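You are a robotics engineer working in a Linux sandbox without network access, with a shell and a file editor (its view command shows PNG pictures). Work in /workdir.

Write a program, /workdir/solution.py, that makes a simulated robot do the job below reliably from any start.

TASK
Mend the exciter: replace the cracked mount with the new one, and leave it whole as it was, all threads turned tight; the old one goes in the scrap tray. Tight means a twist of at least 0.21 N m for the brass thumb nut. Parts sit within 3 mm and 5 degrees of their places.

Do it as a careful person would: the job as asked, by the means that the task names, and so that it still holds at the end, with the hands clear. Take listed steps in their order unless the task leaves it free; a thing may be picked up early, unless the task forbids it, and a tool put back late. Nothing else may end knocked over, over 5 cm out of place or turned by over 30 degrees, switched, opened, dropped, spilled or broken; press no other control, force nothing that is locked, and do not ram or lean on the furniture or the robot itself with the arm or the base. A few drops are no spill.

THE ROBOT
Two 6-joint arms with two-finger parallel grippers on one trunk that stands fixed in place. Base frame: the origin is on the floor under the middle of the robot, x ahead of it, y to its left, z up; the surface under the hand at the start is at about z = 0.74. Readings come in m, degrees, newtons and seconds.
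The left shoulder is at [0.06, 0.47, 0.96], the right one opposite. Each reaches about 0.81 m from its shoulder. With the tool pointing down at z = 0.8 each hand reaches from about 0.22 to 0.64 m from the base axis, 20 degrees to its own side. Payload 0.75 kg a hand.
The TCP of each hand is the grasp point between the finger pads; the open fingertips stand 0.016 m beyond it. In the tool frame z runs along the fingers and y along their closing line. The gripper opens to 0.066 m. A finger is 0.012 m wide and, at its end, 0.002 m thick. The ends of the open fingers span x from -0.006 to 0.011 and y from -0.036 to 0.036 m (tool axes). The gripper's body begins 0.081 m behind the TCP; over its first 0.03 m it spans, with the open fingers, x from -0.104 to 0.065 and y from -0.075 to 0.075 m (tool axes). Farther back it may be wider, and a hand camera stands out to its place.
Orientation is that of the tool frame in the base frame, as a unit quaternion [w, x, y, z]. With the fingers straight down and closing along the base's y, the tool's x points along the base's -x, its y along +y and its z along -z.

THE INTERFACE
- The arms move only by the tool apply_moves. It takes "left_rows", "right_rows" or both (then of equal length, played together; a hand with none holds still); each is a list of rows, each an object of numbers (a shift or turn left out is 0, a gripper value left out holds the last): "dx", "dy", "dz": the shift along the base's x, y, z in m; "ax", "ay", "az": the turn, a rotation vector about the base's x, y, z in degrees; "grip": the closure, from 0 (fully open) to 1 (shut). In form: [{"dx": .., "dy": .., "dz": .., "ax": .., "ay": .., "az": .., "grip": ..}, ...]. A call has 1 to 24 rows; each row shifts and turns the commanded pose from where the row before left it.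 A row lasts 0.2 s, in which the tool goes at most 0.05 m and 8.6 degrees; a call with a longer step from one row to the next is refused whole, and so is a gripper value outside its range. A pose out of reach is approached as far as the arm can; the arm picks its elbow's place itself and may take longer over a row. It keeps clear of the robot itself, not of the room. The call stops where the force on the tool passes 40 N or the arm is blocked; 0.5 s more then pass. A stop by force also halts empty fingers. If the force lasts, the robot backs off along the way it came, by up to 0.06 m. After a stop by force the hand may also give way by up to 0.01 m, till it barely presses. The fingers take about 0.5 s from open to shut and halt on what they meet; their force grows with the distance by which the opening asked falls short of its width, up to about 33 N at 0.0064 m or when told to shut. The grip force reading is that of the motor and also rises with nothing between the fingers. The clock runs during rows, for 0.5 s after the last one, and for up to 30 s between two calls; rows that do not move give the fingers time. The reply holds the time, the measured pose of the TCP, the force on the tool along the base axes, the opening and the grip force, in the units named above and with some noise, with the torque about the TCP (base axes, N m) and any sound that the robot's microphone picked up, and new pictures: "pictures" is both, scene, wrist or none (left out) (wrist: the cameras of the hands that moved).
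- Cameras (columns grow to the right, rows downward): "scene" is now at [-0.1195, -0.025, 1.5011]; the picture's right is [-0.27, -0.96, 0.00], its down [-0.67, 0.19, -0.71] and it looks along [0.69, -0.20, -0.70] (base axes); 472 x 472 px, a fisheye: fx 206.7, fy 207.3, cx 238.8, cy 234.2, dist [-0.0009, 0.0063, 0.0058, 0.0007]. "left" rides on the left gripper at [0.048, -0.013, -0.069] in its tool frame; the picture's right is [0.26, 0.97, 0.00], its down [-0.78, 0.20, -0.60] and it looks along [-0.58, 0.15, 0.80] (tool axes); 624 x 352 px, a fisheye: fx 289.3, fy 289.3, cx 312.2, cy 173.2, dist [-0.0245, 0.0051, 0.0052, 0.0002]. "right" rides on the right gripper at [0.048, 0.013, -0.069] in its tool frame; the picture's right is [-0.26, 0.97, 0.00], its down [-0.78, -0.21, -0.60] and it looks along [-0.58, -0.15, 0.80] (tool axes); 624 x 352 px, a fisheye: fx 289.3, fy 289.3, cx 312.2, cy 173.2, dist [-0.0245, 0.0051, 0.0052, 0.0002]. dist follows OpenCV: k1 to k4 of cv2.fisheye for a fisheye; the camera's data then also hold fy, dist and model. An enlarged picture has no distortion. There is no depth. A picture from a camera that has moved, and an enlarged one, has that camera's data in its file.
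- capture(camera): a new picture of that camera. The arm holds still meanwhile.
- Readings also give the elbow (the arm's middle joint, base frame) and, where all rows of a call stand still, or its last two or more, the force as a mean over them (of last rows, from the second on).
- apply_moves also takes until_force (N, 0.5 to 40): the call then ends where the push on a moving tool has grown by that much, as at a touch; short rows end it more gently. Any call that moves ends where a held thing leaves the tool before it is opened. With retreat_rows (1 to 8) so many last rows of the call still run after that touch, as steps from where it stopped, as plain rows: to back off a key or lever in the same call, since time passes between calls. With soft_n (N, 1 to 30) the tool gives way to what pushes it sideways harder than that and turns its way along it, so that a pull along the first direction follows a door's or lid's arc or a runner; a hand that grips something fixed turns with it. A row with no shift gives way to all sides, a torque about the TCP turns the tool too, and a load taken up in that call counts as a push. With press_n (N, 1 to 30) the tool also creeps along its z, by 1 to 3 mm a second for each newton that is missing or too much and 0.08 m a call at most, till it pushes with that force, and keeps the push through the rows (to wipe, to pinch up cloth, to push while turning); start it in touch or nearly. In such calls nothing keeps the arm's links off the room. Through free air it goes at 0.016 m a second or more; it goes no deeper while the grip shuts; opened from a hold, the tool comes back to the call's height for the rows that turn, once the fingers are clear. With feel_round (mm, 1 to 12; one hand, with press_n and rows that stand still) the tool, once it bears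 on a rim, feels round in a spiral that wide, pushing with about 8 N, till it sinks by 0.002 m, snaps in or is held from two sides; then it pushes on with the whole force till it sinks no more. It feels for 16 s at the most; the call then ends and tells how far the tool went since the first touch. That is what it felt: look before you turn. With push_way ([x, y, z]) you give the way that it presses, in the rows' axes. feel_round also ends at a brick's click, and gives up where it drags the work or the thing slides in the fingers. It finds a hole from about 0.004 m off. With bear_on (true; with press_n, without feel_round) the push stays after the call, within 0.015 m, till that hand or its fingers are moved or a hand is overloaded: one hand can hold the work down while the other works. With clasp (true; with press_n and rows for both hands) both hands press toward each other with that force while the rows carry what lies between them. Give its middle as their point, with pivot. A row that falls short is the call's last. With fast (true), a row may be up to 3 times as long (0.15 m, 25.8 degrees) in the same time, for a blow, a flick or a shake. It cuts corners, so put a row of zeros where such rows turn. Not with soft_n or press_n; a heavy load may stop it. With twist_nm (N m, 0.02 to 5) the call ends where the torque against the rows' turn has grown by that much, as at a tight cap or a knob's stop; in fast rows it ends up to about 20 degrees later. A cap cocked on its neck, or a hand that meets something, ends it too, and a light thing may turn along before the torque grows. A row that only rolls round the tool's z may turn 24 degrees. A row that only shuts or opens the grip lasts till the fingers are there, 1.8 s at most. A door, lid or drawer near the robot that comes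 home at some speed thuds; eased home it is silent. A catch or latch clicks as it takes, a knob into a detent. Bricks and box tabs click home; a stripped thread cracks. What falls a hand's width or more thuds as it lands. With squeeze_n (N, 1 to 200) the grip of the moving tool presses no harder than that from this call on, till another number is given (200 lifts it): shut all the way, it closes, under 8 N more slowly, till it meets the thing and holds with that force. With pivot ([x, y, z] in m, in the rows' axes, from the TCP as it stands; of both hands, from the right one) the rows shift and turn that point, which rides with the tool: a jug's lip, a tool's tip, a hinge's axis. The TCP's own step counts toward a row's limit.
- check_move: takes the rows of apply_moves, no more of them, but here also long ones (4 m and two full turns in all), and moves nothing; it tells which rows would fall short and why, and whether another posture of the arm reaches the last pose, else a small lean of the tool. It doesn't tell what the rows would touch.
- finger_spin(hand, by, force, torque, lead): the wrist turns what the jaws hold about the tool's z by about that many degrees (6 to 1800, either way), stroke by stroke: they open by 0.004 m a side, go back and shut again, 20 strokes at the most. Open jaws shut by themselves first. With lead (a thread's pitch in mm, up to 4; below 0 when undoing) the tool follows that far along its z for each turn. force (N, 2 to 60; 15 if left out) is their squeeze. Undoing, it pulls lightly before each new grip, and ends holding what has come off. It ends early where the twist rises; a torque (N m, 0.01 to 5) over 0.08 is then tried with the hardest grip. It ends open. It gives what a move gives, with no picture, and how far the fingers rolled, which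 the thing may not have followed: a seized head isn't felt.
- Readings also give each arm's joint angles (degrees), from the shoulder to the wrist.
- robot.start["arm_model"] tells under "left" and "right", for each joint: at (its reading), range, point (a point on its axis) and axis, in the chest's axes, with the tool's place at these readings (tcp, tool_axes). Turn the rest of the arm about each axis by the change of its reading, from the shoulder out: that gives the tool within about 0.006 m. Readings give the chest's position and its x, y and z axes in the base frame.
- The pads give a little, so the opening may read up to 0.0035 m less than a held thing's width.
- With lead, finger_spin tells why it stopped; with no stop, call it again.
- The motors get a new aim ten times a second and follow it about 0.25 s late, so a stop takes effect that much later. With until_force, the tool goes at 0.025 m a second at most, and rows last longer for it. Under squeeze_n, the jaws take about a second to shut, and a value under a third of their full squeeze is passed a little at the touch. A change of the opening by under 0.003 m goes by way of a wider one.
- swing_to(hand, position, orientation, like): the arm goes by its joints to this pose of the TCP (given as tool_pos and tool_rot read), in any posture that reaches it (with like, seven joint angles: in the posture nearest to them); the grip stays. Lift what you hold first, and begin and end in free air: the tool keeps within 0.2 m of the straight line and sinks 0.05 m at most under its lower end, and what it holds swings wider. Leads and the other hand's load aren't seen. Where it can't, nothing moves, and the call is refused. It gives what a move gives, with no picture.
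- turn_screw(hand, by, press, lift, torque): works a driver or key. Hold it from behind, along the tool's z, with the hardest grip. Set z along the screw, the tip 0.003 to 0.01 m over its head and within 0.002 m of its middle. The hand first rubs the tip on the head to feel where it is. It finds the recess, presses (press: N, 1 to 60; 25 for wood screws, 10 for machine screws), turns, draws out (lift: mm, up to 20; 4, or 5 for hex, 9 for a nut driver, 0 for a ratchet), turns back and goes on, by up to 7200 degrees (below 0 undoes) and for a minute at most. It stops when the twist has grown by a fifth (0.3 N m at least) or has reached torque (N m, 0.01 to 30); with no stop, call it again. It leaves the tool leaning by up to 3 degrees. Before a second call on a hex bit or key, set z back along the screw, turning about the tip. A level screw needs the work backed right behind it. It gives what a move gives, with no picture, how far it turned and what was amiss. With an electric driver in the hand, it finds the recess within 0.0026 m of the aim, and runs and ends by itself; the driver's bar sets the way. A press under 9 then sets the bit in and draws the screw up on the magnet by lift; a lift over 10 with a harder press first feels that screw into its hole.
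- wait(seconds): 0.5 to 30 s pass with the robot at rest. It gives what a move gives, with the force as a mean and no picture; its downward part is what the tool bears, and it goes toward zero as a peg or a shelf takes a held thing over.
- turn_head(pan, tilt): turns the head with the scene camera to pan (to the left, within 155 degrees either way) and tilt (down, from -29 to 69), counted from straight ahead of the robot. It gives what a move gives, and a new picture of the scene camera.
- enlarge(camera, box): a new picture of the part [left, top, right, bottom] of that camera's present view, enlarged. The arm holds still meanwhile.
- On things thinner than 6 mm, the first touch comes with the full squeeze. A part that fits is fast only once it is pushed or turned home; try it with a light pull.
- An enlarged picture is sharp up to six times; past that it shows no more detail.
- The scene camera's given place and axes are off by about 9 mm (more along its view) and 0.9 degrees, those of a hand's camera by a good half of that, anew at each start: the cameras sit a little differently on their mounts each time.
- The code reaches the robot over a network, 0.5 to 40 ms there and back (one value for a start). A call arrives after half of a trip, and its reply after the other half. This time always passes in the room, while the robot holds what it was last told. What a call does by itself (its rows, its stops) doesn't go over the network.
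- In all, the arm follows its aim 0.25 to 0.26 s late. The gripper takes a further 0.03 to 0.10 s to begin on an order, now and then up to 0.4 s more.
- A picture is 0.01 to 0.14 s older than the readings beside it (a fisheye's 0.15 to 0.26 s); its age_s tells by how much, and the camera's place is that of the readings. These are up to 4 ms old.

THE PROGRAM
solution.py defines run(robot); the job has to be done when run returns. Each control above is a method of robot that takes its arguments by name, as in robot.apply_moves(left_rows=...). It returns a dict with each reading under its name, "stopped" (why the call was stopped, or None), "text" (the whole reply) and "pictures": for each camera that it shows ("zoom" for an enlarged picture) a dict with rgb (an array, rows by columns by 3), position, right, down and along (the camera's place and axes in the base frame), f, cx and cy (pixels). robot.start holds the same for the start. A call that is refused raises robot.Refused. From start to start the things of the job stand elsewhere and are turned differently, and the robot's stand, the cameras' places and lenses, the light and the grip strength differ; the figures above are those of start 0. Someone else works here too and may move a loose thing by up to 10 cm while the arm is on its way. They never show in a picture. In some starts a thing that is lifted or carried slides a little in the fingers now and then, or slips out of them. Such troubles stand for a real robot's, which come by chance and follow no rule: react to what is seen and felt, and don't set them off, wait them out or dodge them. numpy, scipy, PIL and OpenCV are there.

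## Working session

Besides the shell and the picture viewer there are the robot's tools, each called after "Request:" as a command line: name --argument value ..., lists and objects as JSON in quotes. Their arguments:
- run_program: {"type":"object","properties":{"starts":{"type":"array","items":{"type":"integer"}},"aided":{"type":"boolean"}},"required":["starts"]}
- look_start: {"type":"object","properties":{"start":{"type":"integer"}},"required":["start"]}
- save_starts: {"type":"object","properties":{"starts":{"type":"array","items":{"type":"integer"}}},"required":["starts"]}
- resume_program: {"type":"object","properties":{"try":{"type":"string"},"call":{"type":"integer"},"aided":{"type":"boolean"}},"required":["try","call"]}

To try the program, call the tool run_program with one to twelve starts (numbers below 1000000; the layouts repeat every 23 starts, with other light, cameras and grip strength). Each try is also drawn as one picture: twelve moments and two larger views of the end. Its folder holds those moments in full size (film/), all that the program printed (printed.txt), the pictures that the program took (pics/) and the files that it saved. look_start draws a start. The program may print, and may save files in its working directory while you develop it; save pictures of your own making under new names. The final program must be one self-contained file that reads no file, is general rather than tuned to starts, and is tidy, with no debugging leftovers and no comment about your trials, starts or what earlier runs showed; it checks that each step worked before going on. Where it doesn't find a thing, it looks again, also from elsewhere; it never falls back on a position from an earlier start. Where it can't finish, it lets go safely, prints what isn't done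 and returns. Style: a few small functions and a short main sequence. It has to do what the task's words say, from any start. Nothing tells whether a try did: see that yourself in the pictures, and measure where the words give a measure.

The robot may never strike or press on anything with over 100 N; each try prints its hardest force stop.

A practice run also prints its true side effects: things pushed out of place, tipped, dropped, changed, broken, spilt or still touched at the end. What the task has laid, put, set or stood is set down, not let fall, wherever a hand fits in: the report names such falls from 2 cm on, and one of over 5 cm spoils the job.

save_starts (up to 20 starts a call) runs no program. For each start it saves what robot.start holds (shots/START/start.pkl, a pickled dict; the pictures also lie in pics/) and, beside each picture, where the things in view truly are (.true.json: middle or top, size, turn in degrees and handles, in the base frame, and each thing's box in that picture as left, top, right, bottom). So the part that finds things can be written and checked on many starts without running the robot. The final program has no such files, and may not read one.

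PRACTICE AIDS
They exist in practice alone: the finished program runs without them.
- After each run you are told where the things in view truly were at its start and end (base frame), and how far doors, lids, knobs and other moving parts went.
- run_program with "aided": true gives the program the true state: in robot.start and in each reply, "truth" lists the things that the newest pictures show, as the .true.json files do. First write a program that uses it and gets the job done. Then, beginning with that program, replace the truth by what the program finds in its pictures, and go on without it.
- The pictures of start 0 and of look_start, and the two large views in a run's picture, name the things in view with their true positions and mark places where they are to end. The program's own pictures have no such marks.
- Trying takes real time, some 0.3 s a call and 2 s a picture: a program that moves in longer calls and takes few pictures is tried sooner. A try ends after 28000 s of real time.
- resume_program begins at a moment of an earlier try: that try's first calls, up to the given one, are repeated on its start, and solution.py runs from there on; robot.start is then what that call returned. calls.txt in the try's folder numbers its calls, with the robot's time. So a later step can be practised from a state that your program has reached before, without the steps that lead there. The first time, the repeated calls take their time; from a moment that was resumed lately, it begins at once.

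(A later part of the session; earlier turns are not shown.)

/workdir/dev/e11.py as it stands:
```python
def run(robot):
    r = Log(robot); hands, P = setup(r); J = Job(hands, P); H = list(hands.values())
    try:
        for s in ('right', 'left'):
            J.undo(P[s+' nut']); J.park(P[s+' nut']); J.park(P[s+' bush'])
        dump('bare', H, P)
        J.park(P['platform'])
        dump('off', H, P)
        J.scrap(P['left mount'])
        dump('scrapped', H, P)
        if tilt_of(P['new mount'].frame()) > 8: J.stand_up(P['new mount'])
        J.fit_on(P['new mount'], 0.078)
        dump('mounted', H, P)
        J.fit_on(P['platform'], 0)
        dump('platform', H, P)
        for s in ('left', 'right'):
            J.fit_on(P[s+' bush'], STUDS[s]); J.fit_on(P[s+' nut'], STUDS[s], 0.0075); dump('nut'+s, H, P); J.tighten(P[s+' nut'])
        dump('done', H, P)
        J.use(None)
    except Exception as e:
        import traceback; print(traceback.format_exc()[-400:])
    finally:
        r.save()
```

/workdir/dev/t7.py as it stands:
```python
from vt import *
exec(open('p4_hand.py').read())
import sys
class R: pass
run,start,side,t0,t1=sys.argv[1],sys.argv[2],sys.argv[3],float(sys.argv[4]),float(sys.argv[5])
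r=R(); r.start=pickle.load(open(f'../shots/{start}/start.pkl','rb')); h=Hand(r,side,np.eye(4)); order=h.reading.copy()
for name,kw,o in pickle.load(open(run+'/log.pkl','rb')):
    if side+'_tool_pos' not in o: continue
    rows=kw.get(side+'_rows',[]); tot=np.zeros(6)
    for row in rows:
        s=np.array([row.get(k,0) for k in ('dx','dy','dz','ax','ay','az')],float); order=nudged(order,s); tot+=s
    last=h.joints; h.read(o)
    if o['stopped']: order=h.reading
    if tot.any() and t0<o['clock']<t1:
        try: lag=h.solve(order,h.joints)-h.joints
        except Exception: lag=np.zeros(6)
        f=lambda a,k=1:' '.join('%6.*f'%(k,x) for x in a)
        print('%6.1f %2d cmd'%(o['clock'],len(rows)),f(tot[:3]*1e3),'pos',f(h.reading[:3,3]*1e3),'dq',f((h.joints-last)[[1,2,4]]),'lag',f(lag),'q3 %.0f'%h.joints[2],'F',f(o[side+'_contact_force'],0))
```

Request:
run_program --starts '[0,11,12,13]' --aided true

```text
start 0: the program ran to its end; ended at 386 s after 190 calls; force stops 1, the hardest at 40 N; side effects: none; picture: runs/016_start0/film.png
truly, at the start (base frame, m): exciter bed middle [0.495, -0.085, 0.791], turned -90.0 degrees; motor platform middle [0.495, -0.085, 0.817], turned -90.0 degrees; mount middle [0.381, 0.117, 0.759], turned -5.0 degrees; top bush middle [0.495, -0.007, 0.805], turned -90.0 degrees; mount middle [0.495, -0.163, 0.778], turned -90.0 degrees; top bush middle [0.495, -0.163, 0.805], turned -90.0 degrees; brass thumb nut middle [0.495, -0.007, 0.82], turned -90.0 degrees; brass thumb nut middle [0.495, -0.163, 0.82], turned -90.0 degrees; cracked mount middle [0.495, -0.007, 0.778], turned -90.0 degrees; scrap tray top [0.47, -0.33, 0.756], turned -90.0 degrees; scrap tray middle [0.47, -0.33, 0.767],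 turned -90.0 degrees; exciter repair board middle [0.53, -0.085, 0.746], turned -90.0 degrees
truly, at the end (base frame, m): exciter bed middle [0.47, -0.049, 0.791], turned -102.0 degrees; motor platform middle [0.47, -0.049, 0.817], turned -102.0 degrees; mount middle [0.381, 0.117, 0.759], turned -4.0 degrees; mount middle [0.454, -0.126, 0.778], turned -102.0 degrees; top bush middle [0.455, -0.126, 0.805], turned -100.0 degrees; brass thumb nut middle [0.454, -0.126, 0.821], turned 56.0 degrees; scrap tray top [0.471, -0.33, 0.756], turned -90.0 degrees; exciter repair board middle [0.531, -0.085, 0.746], turned -90.0 degrees; scrap tray middle [0.471, -0.33, 0.767], turned -90.0 degrees; exciter leaflet middle [0.785, -0.052, 0.873], turned -90.0 degrees
~~~^^^^^^^^^^^^^^^
  File "solution.py", line 665, in park
    self.take(hand, part, first, lean); self.put(hand, part, place, last)
    ~~~~~~~~~^^^^^^^^^^^^^^^^^^^^^^^^^
  File "solution.py", line 615, in take
    if hand.frame()[2, 3] < start[2, 3] + height - 0.009: raise Trouble('stuck')
                                                          ^^^^^^^^^^^^^^^^^^^^^^
<run_path>.Trouble: stuck

start 11: the program ran to its end; ended at 134 s after 62 calls; force stops 0; side effects: ex bush is still touched; picture: runs/016_start11/film.png
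truly, at the start (base frame, m): exciter bed middle [0.495, 0.015, 0.791], turned -90.0 degrees; motor platform middle [0.495, 0.015, 0.817], turned -90.0 degrees; mount middle [0.436, 0.271, 0.764], turned 131.0 degrees; top bush middle [0.495, 0.093, 0.805], turned -90.0 degrees; mount middle [0.495, -0.063, 0.778], turned -90.0 degrees; top bush middle [0.495, -0.063, 0.805], turned -90.0 degrees; brass thumb nut middle [0.495, 0.093, 0.82], turned -90.0 degrees; brass thumb nut middle [0.495, -0.063, 0.82], turned -90.0 degrees; cracked mount middle [0.495, 0.093, 0.778], turned -90.0 degrees; scrap tray top [0.47, -0.23, 0.756], turned -90.0 degrees; scrap tray middle [0.47, -0.23, 0.767], turned -90.0 degrees; exciter repair board middle [0.53, 0.015, 0.746], turned -90.0 degrees
truly, at the end (base frame, m): exciter bed middle [0.492, 0.013, 0.791], turned -91.0 degrees; motor platform middle [0.492, 0.013, 0.817], turned -91.0 degrees; mount middle [0.436, 0.271, 0.764], turned 131.0 degrees; top bush middle [0.494, 0.091, 0.805], turned -91.0 degrees; mount middle [0.49, -0.065, 0.778], turned -91.0 degrees; top bush middle [0.49, -0.066, 0.806], turned -90.0 degrees; brass thumb nut middle [0.494, 0.091, 0.82], turned -91.0 degrees; brass thumb nut middle [0.49, -0.065, 0.821], turned -27.0 degrees; cracked mount middle [0.494, 0.091, 0.778], turned -91.0 degrees; scrap tray top [0.47, -0.23, 0.756], turned -90.0 degrees; exciter repair board middle [0.53, 0.015, 0.746], turned -90.0 degrees; scrap tray middle [0.47, -0.23, 0.767], turned -90.0 degrees; exciter leaflet middle [0.789, -0.023, 0.873], turned -88.0 degrees
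~~~~^^^^^^^^^^^^^^
  File "solution.py", line 665, in park
    self.take(hand, part, first, lean); self.put(hand, part, place, last)
    ~~~~~~~~~^^^^^^^^^^^^^^^^^^^^^^^^^
  File "solution.py", line 615, in take
    if hand.frame()[2, 3] < start[2, 3] + height - 0.009: raise Trouble('stuck')
                                                          ^^^^^^^^^^^^^^^^^^^^^^
<run_path>.Trouble: stuck

start 12: the program ran to its end; ended at 306 s after 143 calls; force stops 0; side effects: ex nut is still touched; picture: runs/016_start12/film.png
truly, at the start (base frame, m): exciter bed middle [0.553, 0.139, 0.791], turned -91.0 degrees; motor platform middle [0.553, 0.139, 0.817], turned -91.0 degrees; mount middle [0.48, 0.4, 0.764], turned 108.0 degrees; top bush middle [0.554, 0.217, 0.805], turned -91.0 degrees; mount middle [0.552, 0.061, 0.778], turned -91.0 degrees; top bush middle [0.552, 0.061, 0.805], turned -91.0 degrees; brass thumb nut middle [0.554, 0.217, 0.82], turned -91.0 degrees; brass thumb nut middle [0.552, 0.061, 0.82], turned -91.0 degrees; cracked mount middle [0.554, 0.217, 0.778], turned -91.0 degrees; scrap tray top [0.523, -0.106, 0.756], turned -91.0 degrees; scrap tray middle [0.523, -0.106, 0.767], turned -91.0 degrees; exciter repair board middle [0.588, 0.138, 0.746], turned -91.0 degrees
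truly, at the end (base frame, m): exciter bed middle [0.543, 0.145, 0.791], turned -96.0 degrees; motor platform middle [0.543, 0.146, 0.817], turned -96.0 degrees; mount middle [0.48, 0.4, 0.764], turned 108.0 degrees; top bush middle [0.551, 0.223, 0.805], turned -96.0 degrees; mount middle [0.535, 0.068, 0.778], turned -96.0 degrees; top bush middle [0.535, 0.068, 0.813], turned -92.0 degrees; brass thumb nut middle [0.551, 0.223, 0.82], turned -96.0 degrees; brass thumb nut middle [0.535, 0.068, 0.828], turned -156.0 degrees; cracked mount middle [0.551, 0.223, 0.778], turned -96.0 degrees; scrap tray top [0.524, -0.106, 0.756], turned -91.0 degrees; exciter repair board middle [0.588, 0.138, 0.746], turned -91.0 degrees; scrap tray middle [0.524, -0.106, 0.767], turned -91.0 degrees; exciter leaflet middle [0.845, 0.115, 0.873], turned -90.0 degrees
~~~~^^^^^^^^^^^^^^
  File "solution.py", line 665, in park
    self.take(hand, part, first, lean); self.put(hand, part, place, last)
    ~~~~~~~~~^^^^^^^^^^^^^^^^^^^^^^^^^
  File "solution.py", line 615, in take
    if hand.frame()[2, 3] < start[2, 3] + height - 0.009: raise Trouble('stuck')
                                                          ^^^^^^^^^^^^^^^^^^^^^^
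<run_path>.Trouble: stuck

start 13: the program ran to its end; ended at 82 s after 53 calls; force stops 0; side effects: ex motor is still touched; ex bush is still touched; picture: runs/016_start13/film.png
truly, at the start (base frame, m): exciter bed middle [0.495, 0.015, 0.791], turned -90.0 degrees; motor platform middle [0.495, 0.015, 0.817], turned -90.0 degrees; mount middle [0.379, 0.13, 0.758], turned -179.0 degrees; top bush middle [0.495, 0.093, 0.805], turned -90.0 degrees; mount middle [0.495, -0.063, 0.778], turned -90.0 degrees; top bush middle [0.495, -0.063, 0.805], turned -90.0 degrees; brass thumb nut middle [0.495, 0.093, 0.82], turned -90.0 degrees; brass thumb nut middle [0.495, -0.063, 0.82], turned -90.0 degrees; cracked mount middle [0.495, 0.093, 0.778], turned -90.0 degrees; scrap tray top [0.47, -0.23, 0.756], turned -90.0 degrees; scrap tray middle [0.47, -0.23, 0.767], turned -90.0 degrees; exciter repair board middle [0.53, 0.015, 0.746], turned -90.0 degrees
truly, at the end (base frame, m): exciter bed middle [0.5, 0.017, 0.791], turned -88.0 degrees; motor platform middle [0.5, 0.017, 0.817], turned -88.0 degrees; mount middle [0.379, 0.13, 0.758], turned -179.0 degrees; top bush middle [0.497, 0.095, 0.805], turned -88.0 degrees; mount middle [0.503, -0.061, 0.778], turned -88.0 degrees; top bush middle [0.503, -0.061, 0.805], turned -88.0 degrees; brass thumb nut middle [0.497, 0.095, 0.82], turned -88.0 degrees; brass thumb nut middle [0.503, -0.061, 0.82], turned -65.0 degrees; cracked mount middle [0.497, 0.095, 0.778], turned -88.0 degrees; scrap tray top [0.47, -0.23, 0.756], turned -90.0 degrees; exciter repair board middle [0.53, 0.015, 0.746], turned -90.0 degrees; scrap tray middle [0.47, -0.23, 0.767], turned -90.0 degrees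; exciter leaflet middle [0.803, -0.003, 0.873], turned -91.0 degrees
~~~~~^^^^^^^^^^^^^
  File "solution.py", line 665, in park
    self.take(hand, part, first, lean); self.put(hand, part, place, last)
    ~~~~~~~~~^^^^^^^^^^^^^^^^^^^^^^^^^
  File "solution.py", line 615, in take
    if hand.frame()[2, 3] < start[2, 3] + height - 0.009: raise Trouble('stuck')
                                                          ^^^^^^^^^^^^^^^^^^^^^^
<run_path>.Trouble: stuck
```

```bash
cd /workdir/runs; for s in 11 13 12; do echo == $s; cut -c1-175 016_start$s/notes.txt | grep -v -e 'locate bed' -e '^look' | head -24; done
```

```text
== 11
cal 0.85
cal 0.83
  miss [3.2 3.3 7.5 0.2 -0.8 -0.0]
  miss [3.7 3.7 7.7 0.8 -0.9 -0.0]
  miss [1.6 0.9 3.5 0.1 -0.6 0.3]
at r tip [-0.3 -78.3 80.9] z [3.0 2.9] F [5.2 4.0 -4.8] Tz -0.01 gap 44.00 0.10 q6 1 t 26.0 
  locate nut [-0.0 0.0 -0.1 -0.0 0.0 0.0] -> [0.1 -77.9 61.0] 0.90
spun r tip [-1.2 -78.8 66.4] z [1.8 2.2] F [1.3 0.6 -4.2] Tz 0.06 gap 38.80 0.10 q6 1 t 52.0 
  misses [0.0 2.4 0.7 0.5 -7.5 5.9]
  locate nut [-0.0 -0.0 0.1 0.0 0.0 0.0] -> [0.1 -78.0 61.1] 0.87
spun r tip [-1.2 -78.7 68.0] z [1.8 2.0] F [17.6 17.9 -1.0] Tz 0.02 gap 39.00 0.00 q6 1 t 74.9 
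  misses [-0.1 0.6 -0.4 0.1 1.5 1.4]
PLAN nut [80.0 -170.0 0.0] 5.71 right 15 43.09 31.45
  miss [0.1 0.9 0.9 -0.0 0.2 -0.1]
at r tip [-0.4 -79.2 66.1] z [11.0 10.2] F [1.5 2.3 4.8] Tz 0.01 gap 43.80 0.00 q6 2 t 89.5 
shut r tip [-1.1 -78.6 66.4] z [10.7 10.3] F [3.0 3.5 -0.2] Tz -0.05 gap 29.30 13.00 q6 2 t 92.1 
lift r tip [-2.6 -79.5 72.5] z [9.8 9.8] F [4.0 5.4 -11.8] Tz -0.02 gap 28.60 13.80 q6 1 t 93.9 
STOPPED stopped in row 5 (right hand): the held thing left the tool; the commanded pose is now the measured one
lift r tip [0.8 -77.0 93.3] z [10.7 10.5] F [6.9 5.5 2.1] Tz -0.03 gap 10.50 0.10 q6 2 t 95.3 ['stopped in row 5 (right hand): the held thing left the tool; the commanded pose
  locate nut [-1.0 4.4 1.5 -3.1 -1.4 -0.0] -> [-0.0 -71.8 89.2] 0.18
  inhand [-2.3 -1.9 21.4 5.9 -14.3 42.8]
  locate nut [0.3 0.9 0.5 -0.9 0.4 -0.0] -> [81.0 -168.8 22.6] 0.10
down r tip [80.8 -169.0 5.1] z [13.3 8.2] F [-10.2 -5.6 3.0] Tz -0.02 gap 0.00 11.70 q6 2 t 107.8 
  part [2.0 1.5 -0.2] 0.75
== 13
cal 0.87
cal 0.82
  miss [2.7 0.9 -0.7 -0.2 -0.4 0.4]
at r tip [-2.1 -79.4 60.5] z [2.5 4.1] F [10.5 10.2 -1.5] Tz -0.02 gap 44.10 0.00 q6 6 t 23.8 
STOPPED stopped in row 14 (right hand): the held thing left the tool; the commanded pose is now the measured one
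  locate nut [-0.0 -0.1 -0.1 0.0 -0.0 0.0] -> [0.7 -78.2 61.1] 0.87
spun r tip [2.6 -70.4 77.7] z [5.7 2.0] F [-10.9 -8.8 0.9] Tz 0.01 gap 38.90 0.00 q6 175 t 36.9 
  misses [0.5 1.6 4.0 -5.6 10.1 -11.7]
  locate nut [0.0 -0.2 -0.2 0.0 -0.0 -0.0] -> [0.8 -78.4 60.9] 0.83
spun r tip [5.8 -77.4 70.2] z [4.4 2.5] F [-12.8 -11.6 -0.7] Tz -0.03 gap 38.90 0.00 q6 175 t 43.5 
  misses [1.0 -1.1 -5.3 0.0 -9.3 0.7]
PLAN nut [80.0 -170.0 0.0] 5.70 right 15 43.02 31.44
  miss [-10.8 -6.0 19.4 -2.4 3.0 0.5]
  miss [-2.2 -0.8 18.6 -1.4 1.8 0.6]
  miss [-3.5 -0.8 16.0 -1.0 2.3 0.1]
at r tip [0.3 -78.5 55.6] z [12.0 11.0] F [1.2 2.1 -6.2] Tz 0.03 gap 43.80 0.00 q6 7 t 77.8 
shut r tip [7.8 -72.4 47.8] z [14.3 12.8] F [-6.9 -6.1 6.9] Tz 0.04 gap 28.80 12.40 q6 7 t 80.6 
lift r tip [11.5 -70.9 48.5] z [15.5 13.7] F [10.0 9.3 -4.6] Tz 0.02 gap 29.00 12.90 q6 6 t 82.3 
== 12
cal 0.75
cal 0.77
  miss [3.9 -1.4 3.4 -0.6 -0.6 0.1]
  miss [4.3 -2.5 9.6 -0.9 -1.0 0.2]
  miss [3.2 -4.5 11.1 -0.8 -0.7 -0.0]
at l tip [-1.3 -77.3 67.3] z [11.7 -9.6] F [9.8 -10.0 1.6] Tz 0.05 gap 44.00 0.10 q6 5 t 34.0 
  locate nut [0.2 -0.0 1.2 0.1 0.2 0.0] -> [0.6 -78.1 62.2] 0.69
spun l tip [-1.3 -76.9 67.9] z [11.9 -9.4] F [6.6 -7.0 1.0] Tz 0.04 gap 38.40 0.10 q6 5 t 69.8 
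  misses [2.5 -1.2 0.5 -0.6 1.0 0.3 -0.6 1.5 -1.5 0.3 0.0 0.4 2.8 -10.4 2.6 -1.8 4.4 -1.4]
  locate nut [0.2 -0.2 1.7 0.1 0.2 0.0] -> [0.7 -78.2 63.8] 0.72
spun l tip [-2.8 -77.2 67.4] z [11.6 -9.2] F [1.7 -1.7 0.3] Tz 0.05 gap 38.80 0.10 q6 5 t 103.8 
  misses [0.4 0.5 -0.2 1.5 -2.6 0.5 -0.1 -0.4 0.4 0.2 0.7 -1.8 0.9 2.7 -0.5 5.0 -10.0 6.6]
  locate nut [0.2 -0.1 1.9 0.1 0.2 0.0] -> [0.8 -78.2 65.8] 0.76
spun l tip [-1.9 -76.5 66.6] z [11.4 -9.5] F [-5.5 3.4 -1.7] Tz 0.00 gap 38.60 0.00 q6 4 t 134.0 
  misses [2.0 -0.2 -0.2 -0.7 0.5 0.3 0.2 0.7 -0.4 0.4 0.7 0.0 3.0 0.5 -0.8 -2.7 -1.0 0.5]
STOPPED stopped in row 9 (left hand): the held thing left the tool; the commanded pose is now the measured one
  locate nut [0.2 -0.1 1.1 0.0 0.1 -0.0] -> [1.0 -78.3 67.0] 0.76
spun l tip [6.8 -74.3 86.4] z [13.3 -9.3] F [-13.0 11.7 -2.0] Tz 0.00 gap 10.30 0.10 q6 30 t 168.5 
  misses [1.2 1.2 -1.0 0.3 -0.9 1.1 -0.5 -0.3 0.4 -0.1 0.5 -1.5 5.8 3.3 -7.2 2.1 -2.3 5.5]
  locate nut [0.1 -0.5 0.8 0.2 0.1 -0.0] -> [0.1 -78.2 67.8] 0.81
spun l tip [-0.3 -79.4 70.3] z [12.8 -9.1] F [-0.3 -0.4 -0.6] Tz 0.03 gap 39.40 0.10 q6 30 t 197.5 
  misses [-7.3 1.1 -0.8 -1.3 -0.2 0.5 -3.7 7.6 -1.4 -2.2 0.1 -1.2 -12.7 -12.2 0.3 2.8 -0.1 5.0]
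  locate nut [0.0 -0.0 0.1 -0.0 0.0 -0.0] -> [-7.8 -74.0 68.1] 0.86
spun l tip [-4.2 -88.4 87.4] z [13.4 -10.5] F [-5.5 0.1 5.1] Tz 0.09 gap 38.80 0.00 q6 30 t 229.3 
```

```bash
cd /workdir/dev; export OMP_NUM_THREADS=1 OPENBLAS_NUM_THREADS=1; python3 t7.py ../runs/016_start11 11 right 0 95; echo; python3 t7.py ../runs/016_start12 12 left 0 62
```

```text
   9.6 17 cmd  168.2   71.0 -171.7 pos  492.2  -64.5  881.2 dq   40.9  -37.6   -7.2 lag    0.2    1.5   -2.7   -1.0    0.8    0.3 q3 35 F     -9     -8      1
  13.4  8 cmd    4.0    2.8  -32.9 pos  498.3  -62.5  847.4 dq    3.7   -0.8   -2.6 lag    0.4    1.0   -1.9   -1.1    0.5    0.2 q3 34 F    -16    -16     -1
  17.0  6 cmd   -4.2   -3.9  -23.7 pos  494.1  -66.4  825.7 dq   -0.3    4.7   -3.5 lag    0.5    1.7   -2.9   -1.2    1.3    0.1 q3 38 F     -5     -6      2
  19.0  7 cmd    1.7    1.7   18.2 pos  495.4  -65.4  839.4 dq    0.2   -3.0    2.9 lag    0.5    1.3   -2.9   -1.2    1.3    0.6 q3 35 F    -16    -14     -1
  20.5  5 cmd   -1.5   -1.2  -16.9 pos  493.6  -66.8  825.6 dq    0.3    2.1   -1.9 lag    0.4    1.4   -2.6   -1.1    0.8    0.5 q3 37 F    -15    -15      1
  22.5  7 cmd    6.0    5.8   49.0 pos  498.2  -62.4  848.7 dq   -0.1   -4.1    2.9 lag    0.3   -1.6   -1.5   -0.8    0.4    0.5 q3 33 F     16     14     -2
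  24.2  6 cmd   -4.8   -5.8  -47.9 pos  495.7  -64.0  829.7 dq    0.3    3.0   -2.7 lag    0.2    1.2   -1.6   -0.8    0.5    0.3 q3 36 F      0      0      4
  26.0  6 cmd    5.0    5.9   47.8 pos  497.9  -62.5  846.1 dq   -0.4   -2.3    2.1 lag    0.4   -1.6   -1.9   -1.1    0.8    0.4 q3 34 F      5      4     -5
  26.7  1 cmd   -1.6   -2.2  -16.7 pos  496.5  -63.1  841.9 dq   -0.0    0.8   -0.5 lag    0.3   -0.2   -2.5   -0.9    1.1    0.3 q3 35 F     14     13      0
  30.4  1 cmd    0.0    0.4   -4.5 pos  497.9  -63.7  840.6 dq   -0.1    0.2   -0.4 lag    0.5    0.0   -2.2   -1.0    0.8    0.6 q3 35 F      7      6     -0
  37.7 24 cmd    0.0    0.0    0.0 pos  499.5  -61.9  852.0 dq    2.4   -6.9    5.2 lag   -0.1   -2.5    4.9    0.5   -4.6   -0.4 q3 28 F     -8     -9      2
  40.6  8 cmd    0.0    0.0    0.0 pos  494.9  -63.6  827.4 dq   -1.3    7.2   -5.7 lag    0.3   -1.1   -2.5   -1.0    1.3    0.8 q3 35 F      8      7     -4
  41.3  1 cmd    1.4    0.3    3.5 pos  496.6  -62.2  835.3 dq    0.4   -2.3    1.7 lag    0.2   -0.9   -2.1   -1.0    0.9    0.4 q3 33 F     -4     -4     -4
  48.9 24 cmd    0.0    0.0    0.0 pos  501.1  -61.4  855.1 dq    1.4   -6.5    4.8 lag   -0.0   -2.4    4.6    0.4   -4.1   -0.2 q3 27 F      6      4      3
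  51.3  8 cmd    0.0    0.0    0.0 pos  496.8  -62.8  831.6 dq   -0.8    6.0   -4.5 lag    0.2   -1.5   -1.6   -1.0    0.6    0.6 q3 33 F      5      5     -4
  53.7  1 cmd   -0.1   -0.2    0.9 pos  497.4  -63.0  832.6 dq   -0.1    0.1   -0.1 lag    0.3   -1.6   -1.5   -0.9    0.6    0.5 q3 32 F     13     13     -3
  61.2 24 cmd    0.0    0.0    0.0 pos  500.7  -61.3  857.2 dq    1.3   -7.3    5.6 lag   -0.1   -3.0    6.0    0.5   -5.2   -0.1 q3 25 F     -2     -2      2
  63.5  8 cmd    0.0    0.0    0.0 pos  496.3  -63.3  832.0 dq   -1.9    8.5   -6.3 lag    0.3   -1.0   -2.7   -1.0    1.4    1.0 q3 34 F     17     16     -2
  64.3  1 cmd    0.3    0.1    0.8 pos  496.5  -63.1  832.9 dq    0.2   -0.6    0.4 lag    0.2   -1.0   -2.7   -0.9    1.3    0.4 q3 33 F     -2     -2     -5
  71.8 24 cmd    0.0    0.0    0.0 pos  500.7  -61.9  853.4 dq    2.4   -8.6    6.3 lag   -0.1   -3.5    6.2    0.5   -5.2   -0.2 q3 25 F    -12    -12     -2
  74.1  8 cmd    0.0    0.0    0.0 pos  496.9  -63.0  833.1 dq   -1.7    7.2   -5.3 lag    0.2   -1.7   -1.3   -0.8    0.2    0.9 q3 32 F     14     13     -2
  79.5  8 cmd   -5.0   -2.7   16.3 pos  495.3  -64.5  866.9 dq   -0.1   -6.3    7.1 lag    0.3    1.2   -3.8   -0.9    1.8    0.3 q3 26 F    -12    -12     -3
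  81.8  9 cmd    1.0    2.0   29.8 pos  495.2  -62.9  881.4 dq  -16.3   29.6  -26.0 lag    0.4   -1.8   -0.6   -1.1   -0.1    0.7 q3 56 F     15     15     -1
  85.9  8 cmd   -3.4   -2.8  -59.6 pos  494.6  -64.3  848.7 dq    1.9    2.7   -4.3 lag    0.4    0.7   -0.4   -1.1   -0.4    0.8 q3 59 F      2      2      4
  89.5  7 cmd    1.8   -2.0  -17.4 pos  494.5  -65.2  831.2 dq    0.7    2.3   -3.5 lag    0.2    1.2   -1.4   -1.0    0.6    0.8 q3 61 F      2      2      5
  90.2  1 cmd    2.2    4.2   17.2 pos  493.8  -64.6  831.1 dq    0.1   -0.1    0.2 lag    0.3   -0.4   -1.5   -1.1    0.4    0.6 q3 61 F     -6     -6     -3
  93.9  6 cmd    3.3    1.3   33.4 pos  492.8  -65.6  837.6 dq   -0.0   -1.4    2.4 lag    0.2   -2.8   -1.8   -1.3    0.6    1.0 q3 60 F      4      5    -12

  10.8 21 cmd  194.0 -238.5 -201.1 pos  547.9   63.6  875.8 dq   60.4  -56.4  -19.1 lag    0.4    1.0   -2.7   -0.7    1.4    0.1 q3 33 F      6     -4      3
  14.6  7 cmd    3.8   -5.2  -27.4 pos  551.4   59.4  850.1 dq    2.2    0.7   -3.4 lag    0.5    1.1   -2.5   -1.0    1.1    0.9 q3 34 F      4     -4      3
  17.1  2 cmd   -2.6    2.0    6.9 pos  546.3   62.4  839.1 dq    0.0    1.7   -0.2 lag    0.3   -0.3   -3.0   -0.7    1.6    0.5 q3 36 F     15    -12     -0
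  18.0  2 cmd    1.5   -1.7   -8.7 pos  548.4   60.6  834.2 dq    0.2    0.8   -1.8 lag    0.4   -0.4   -2.0   -0.7    0.9    0.7 q3 37 F     12    -10      1
  18.9  2 cmd   -0.6    0.0   -5.8 pos  548.0   60.7  829.4 dq   -0.1    1.2   -1.2 lag    0.4   -0.1   -2.4   -0.8    1.3    0.6 q3 38 F     11    -10     -0
  19.9  2 cmd   -0.6    0.1   -4.9 pos  547.3   61.6  823.7 dq   -0.1    1.3   -1.2 lag    0.4   -0.1   -2.6   -0.7    1.4    0.6 q3 39 F     12    -11      0
  20.8  2 cmd   -0.7    0.0   -5.6 pos  546.8   60.5  822.4 dq    0.0    0.2   -0.4 lag    0.4   -0.3   -1.5   -0.8    0.5    0.5 q3 40 F      1      0     -1
  22.6  6 cmd   -1.8    1.3    0.3 pos  545.5   60.4  832.1 dq    0.2   -2.4    3.0 lag    0.3    1.3   -3.1   -0.6    1.5    0.5 q3 37 F    -17     14     -0
  24.5  7 cmd    6.0   -1.8   43.0 pos  548.5   59.5  847.7 dq   -0.2   -2.6    2.2 lag    0.2   -1.5   -2.3   -0.7    1.1    0.4 q3 35 F     20    -17     -1
  26.2  6 cmd   -7.2    3.5  -51.1 pos  545.1   61.5  825.9 dq    0.7    2.6   -2.3 lag    0.3    0.9   -1.8   -0.7    0.7    0.7 q3 37 F     -3      4      4
  28.2  7 cmd    8.3   -4.2   53.3 pos  550.3   57.3  857.6 dq   -1.1   -3.6    2.7 lag    0.1   -1.2   -1.5   -0.6    0.6    0.4 q3 34 F     16    -13      0
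  30.1  7 cmd   -5.2    6.0  -52.2 pos  546.1   63.4  824.4 dq    0.6    4.9   -3.9 lag    0.2    1.4   -3.4   -0.6    1.7    0.2 q3 39 F    -16     14      1
  32.1  7 cmd   -0.6   -5.1   19.5 pos  547.0   58.5  842.3 dq   -0.2   -2.9    2.4 lag    0.2    1.3   -3.5   -0.5    2.0    0.4 q3 36 F    -16     14      0
  33.0  2 cmd    4.2    0.3    8.4 pos  546.8   58.3  836.5 dq   -0.2    1.5   -1.6 lag   -0.1    0.2   -3.7   -0.4    2.1   -0.0 q3 37 F     14    -11     -1
  34.0  2 cmd    0.2    0.9   -6.0 pos  548.7   58.7  835.1 dq    0.0    0.2   -0.7 lag   -0.1   -0.1   -2.4   -0.3    1.3   -0.1 q3 37 F     10    -10      2
  34.7  1 cmd   -1.9    0.6   -2.2 pos  548.3   59.4  833.7 dq   -0.0    0.3   -0.1 lag    0.1   -0.0   -2.5   -0.5    1.7    0.2 q3 38 F      9     -9     -0
  38.4  1 cmd    1.5   -0.4    1.7 pos  548.3   59.5  835.8 dq   -0.1   -0.5    0.2 lag    0.1    0.6   -3.5   -0.6    2.1    0.4 q3 37 F    -11      9     -2
  47.0  1 cmd   -0.7    0.9   -6.2 pos  547.1   60.4  830.1 dq   -0.2    3.2   -2.3 lag    0.0    0.4   -3.1   -0.6    1.7   -0.1 q3 39 F     11     -9      1
  51.5  1 cmd    0.3   -0.9    1.6 pos  549.2   60.3  834.6 dq    0.1   -0.6    0.5 lag    0.1    0.3   -2.3   -0.3    1.1    0.0 q3 37 F    -13     10     -2
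  56.2  1 cmd   -0.4    0.2   -1.1 pos  549.6   59.2  836.0 dq   -0.1    0.4   -0.2 lag    0.2   -0.1   -1.1   -0.6    0.3    0.3 q3 36 F      8     -6      2
  60.6  1 cmd    0.6    0.0    2.7 pos  547.8   60.1  830.5 dq    0.1   -0.1    0.4 lag    0.0    0.0   -2.8   -0.5    1.5    0.2 q3 37 F    -10      7     -2
```

```bash
cd /workdir; ls; ls dev; cat dev/build.sh; wc dev/p*.py dev/x2.py dev/e11.py dev/dbg.py
```

```text
__pycache__
dev
pics
runs
shots
solution.py
start0
base.py
build.sh
dbg.py
e1.py
e10.py
e11.py
e2.py
e3.py
e4.py
e5.py
e6.py
e7.py
e8.py
e9.py
loc.pkl
m.png
m2.png
mont.py
p1_geom.py
p2_view.py
p3_parts.py
p4_hand.py
plot.py
t1.py
t2.out
t2.py
t3.out
t3.py
t4.py
t5.py
t6.py
t7.py
t8.py
t9.py
vt.py
x1.py
x2.py
#!/bin/bash
cd /workdir/dev; cat p[0-9]_*.py "$@" > ../solution.py; python3 -m py_compile ../solution.py
   86   389  3085 dev/p1_geom.py
  126   898  7402 dev/p2_view.py
   52   329  2438 dev/p3_parts.py
  197  1138  9946 dev/p4_hand.py
   17    54  1039 dev/plot.py
  237  1492 13256 dev/x2.py
   23    88   913 dev/e11.py
   49   395  3087 dev/dbg.py
  787  4783 41166 total
```

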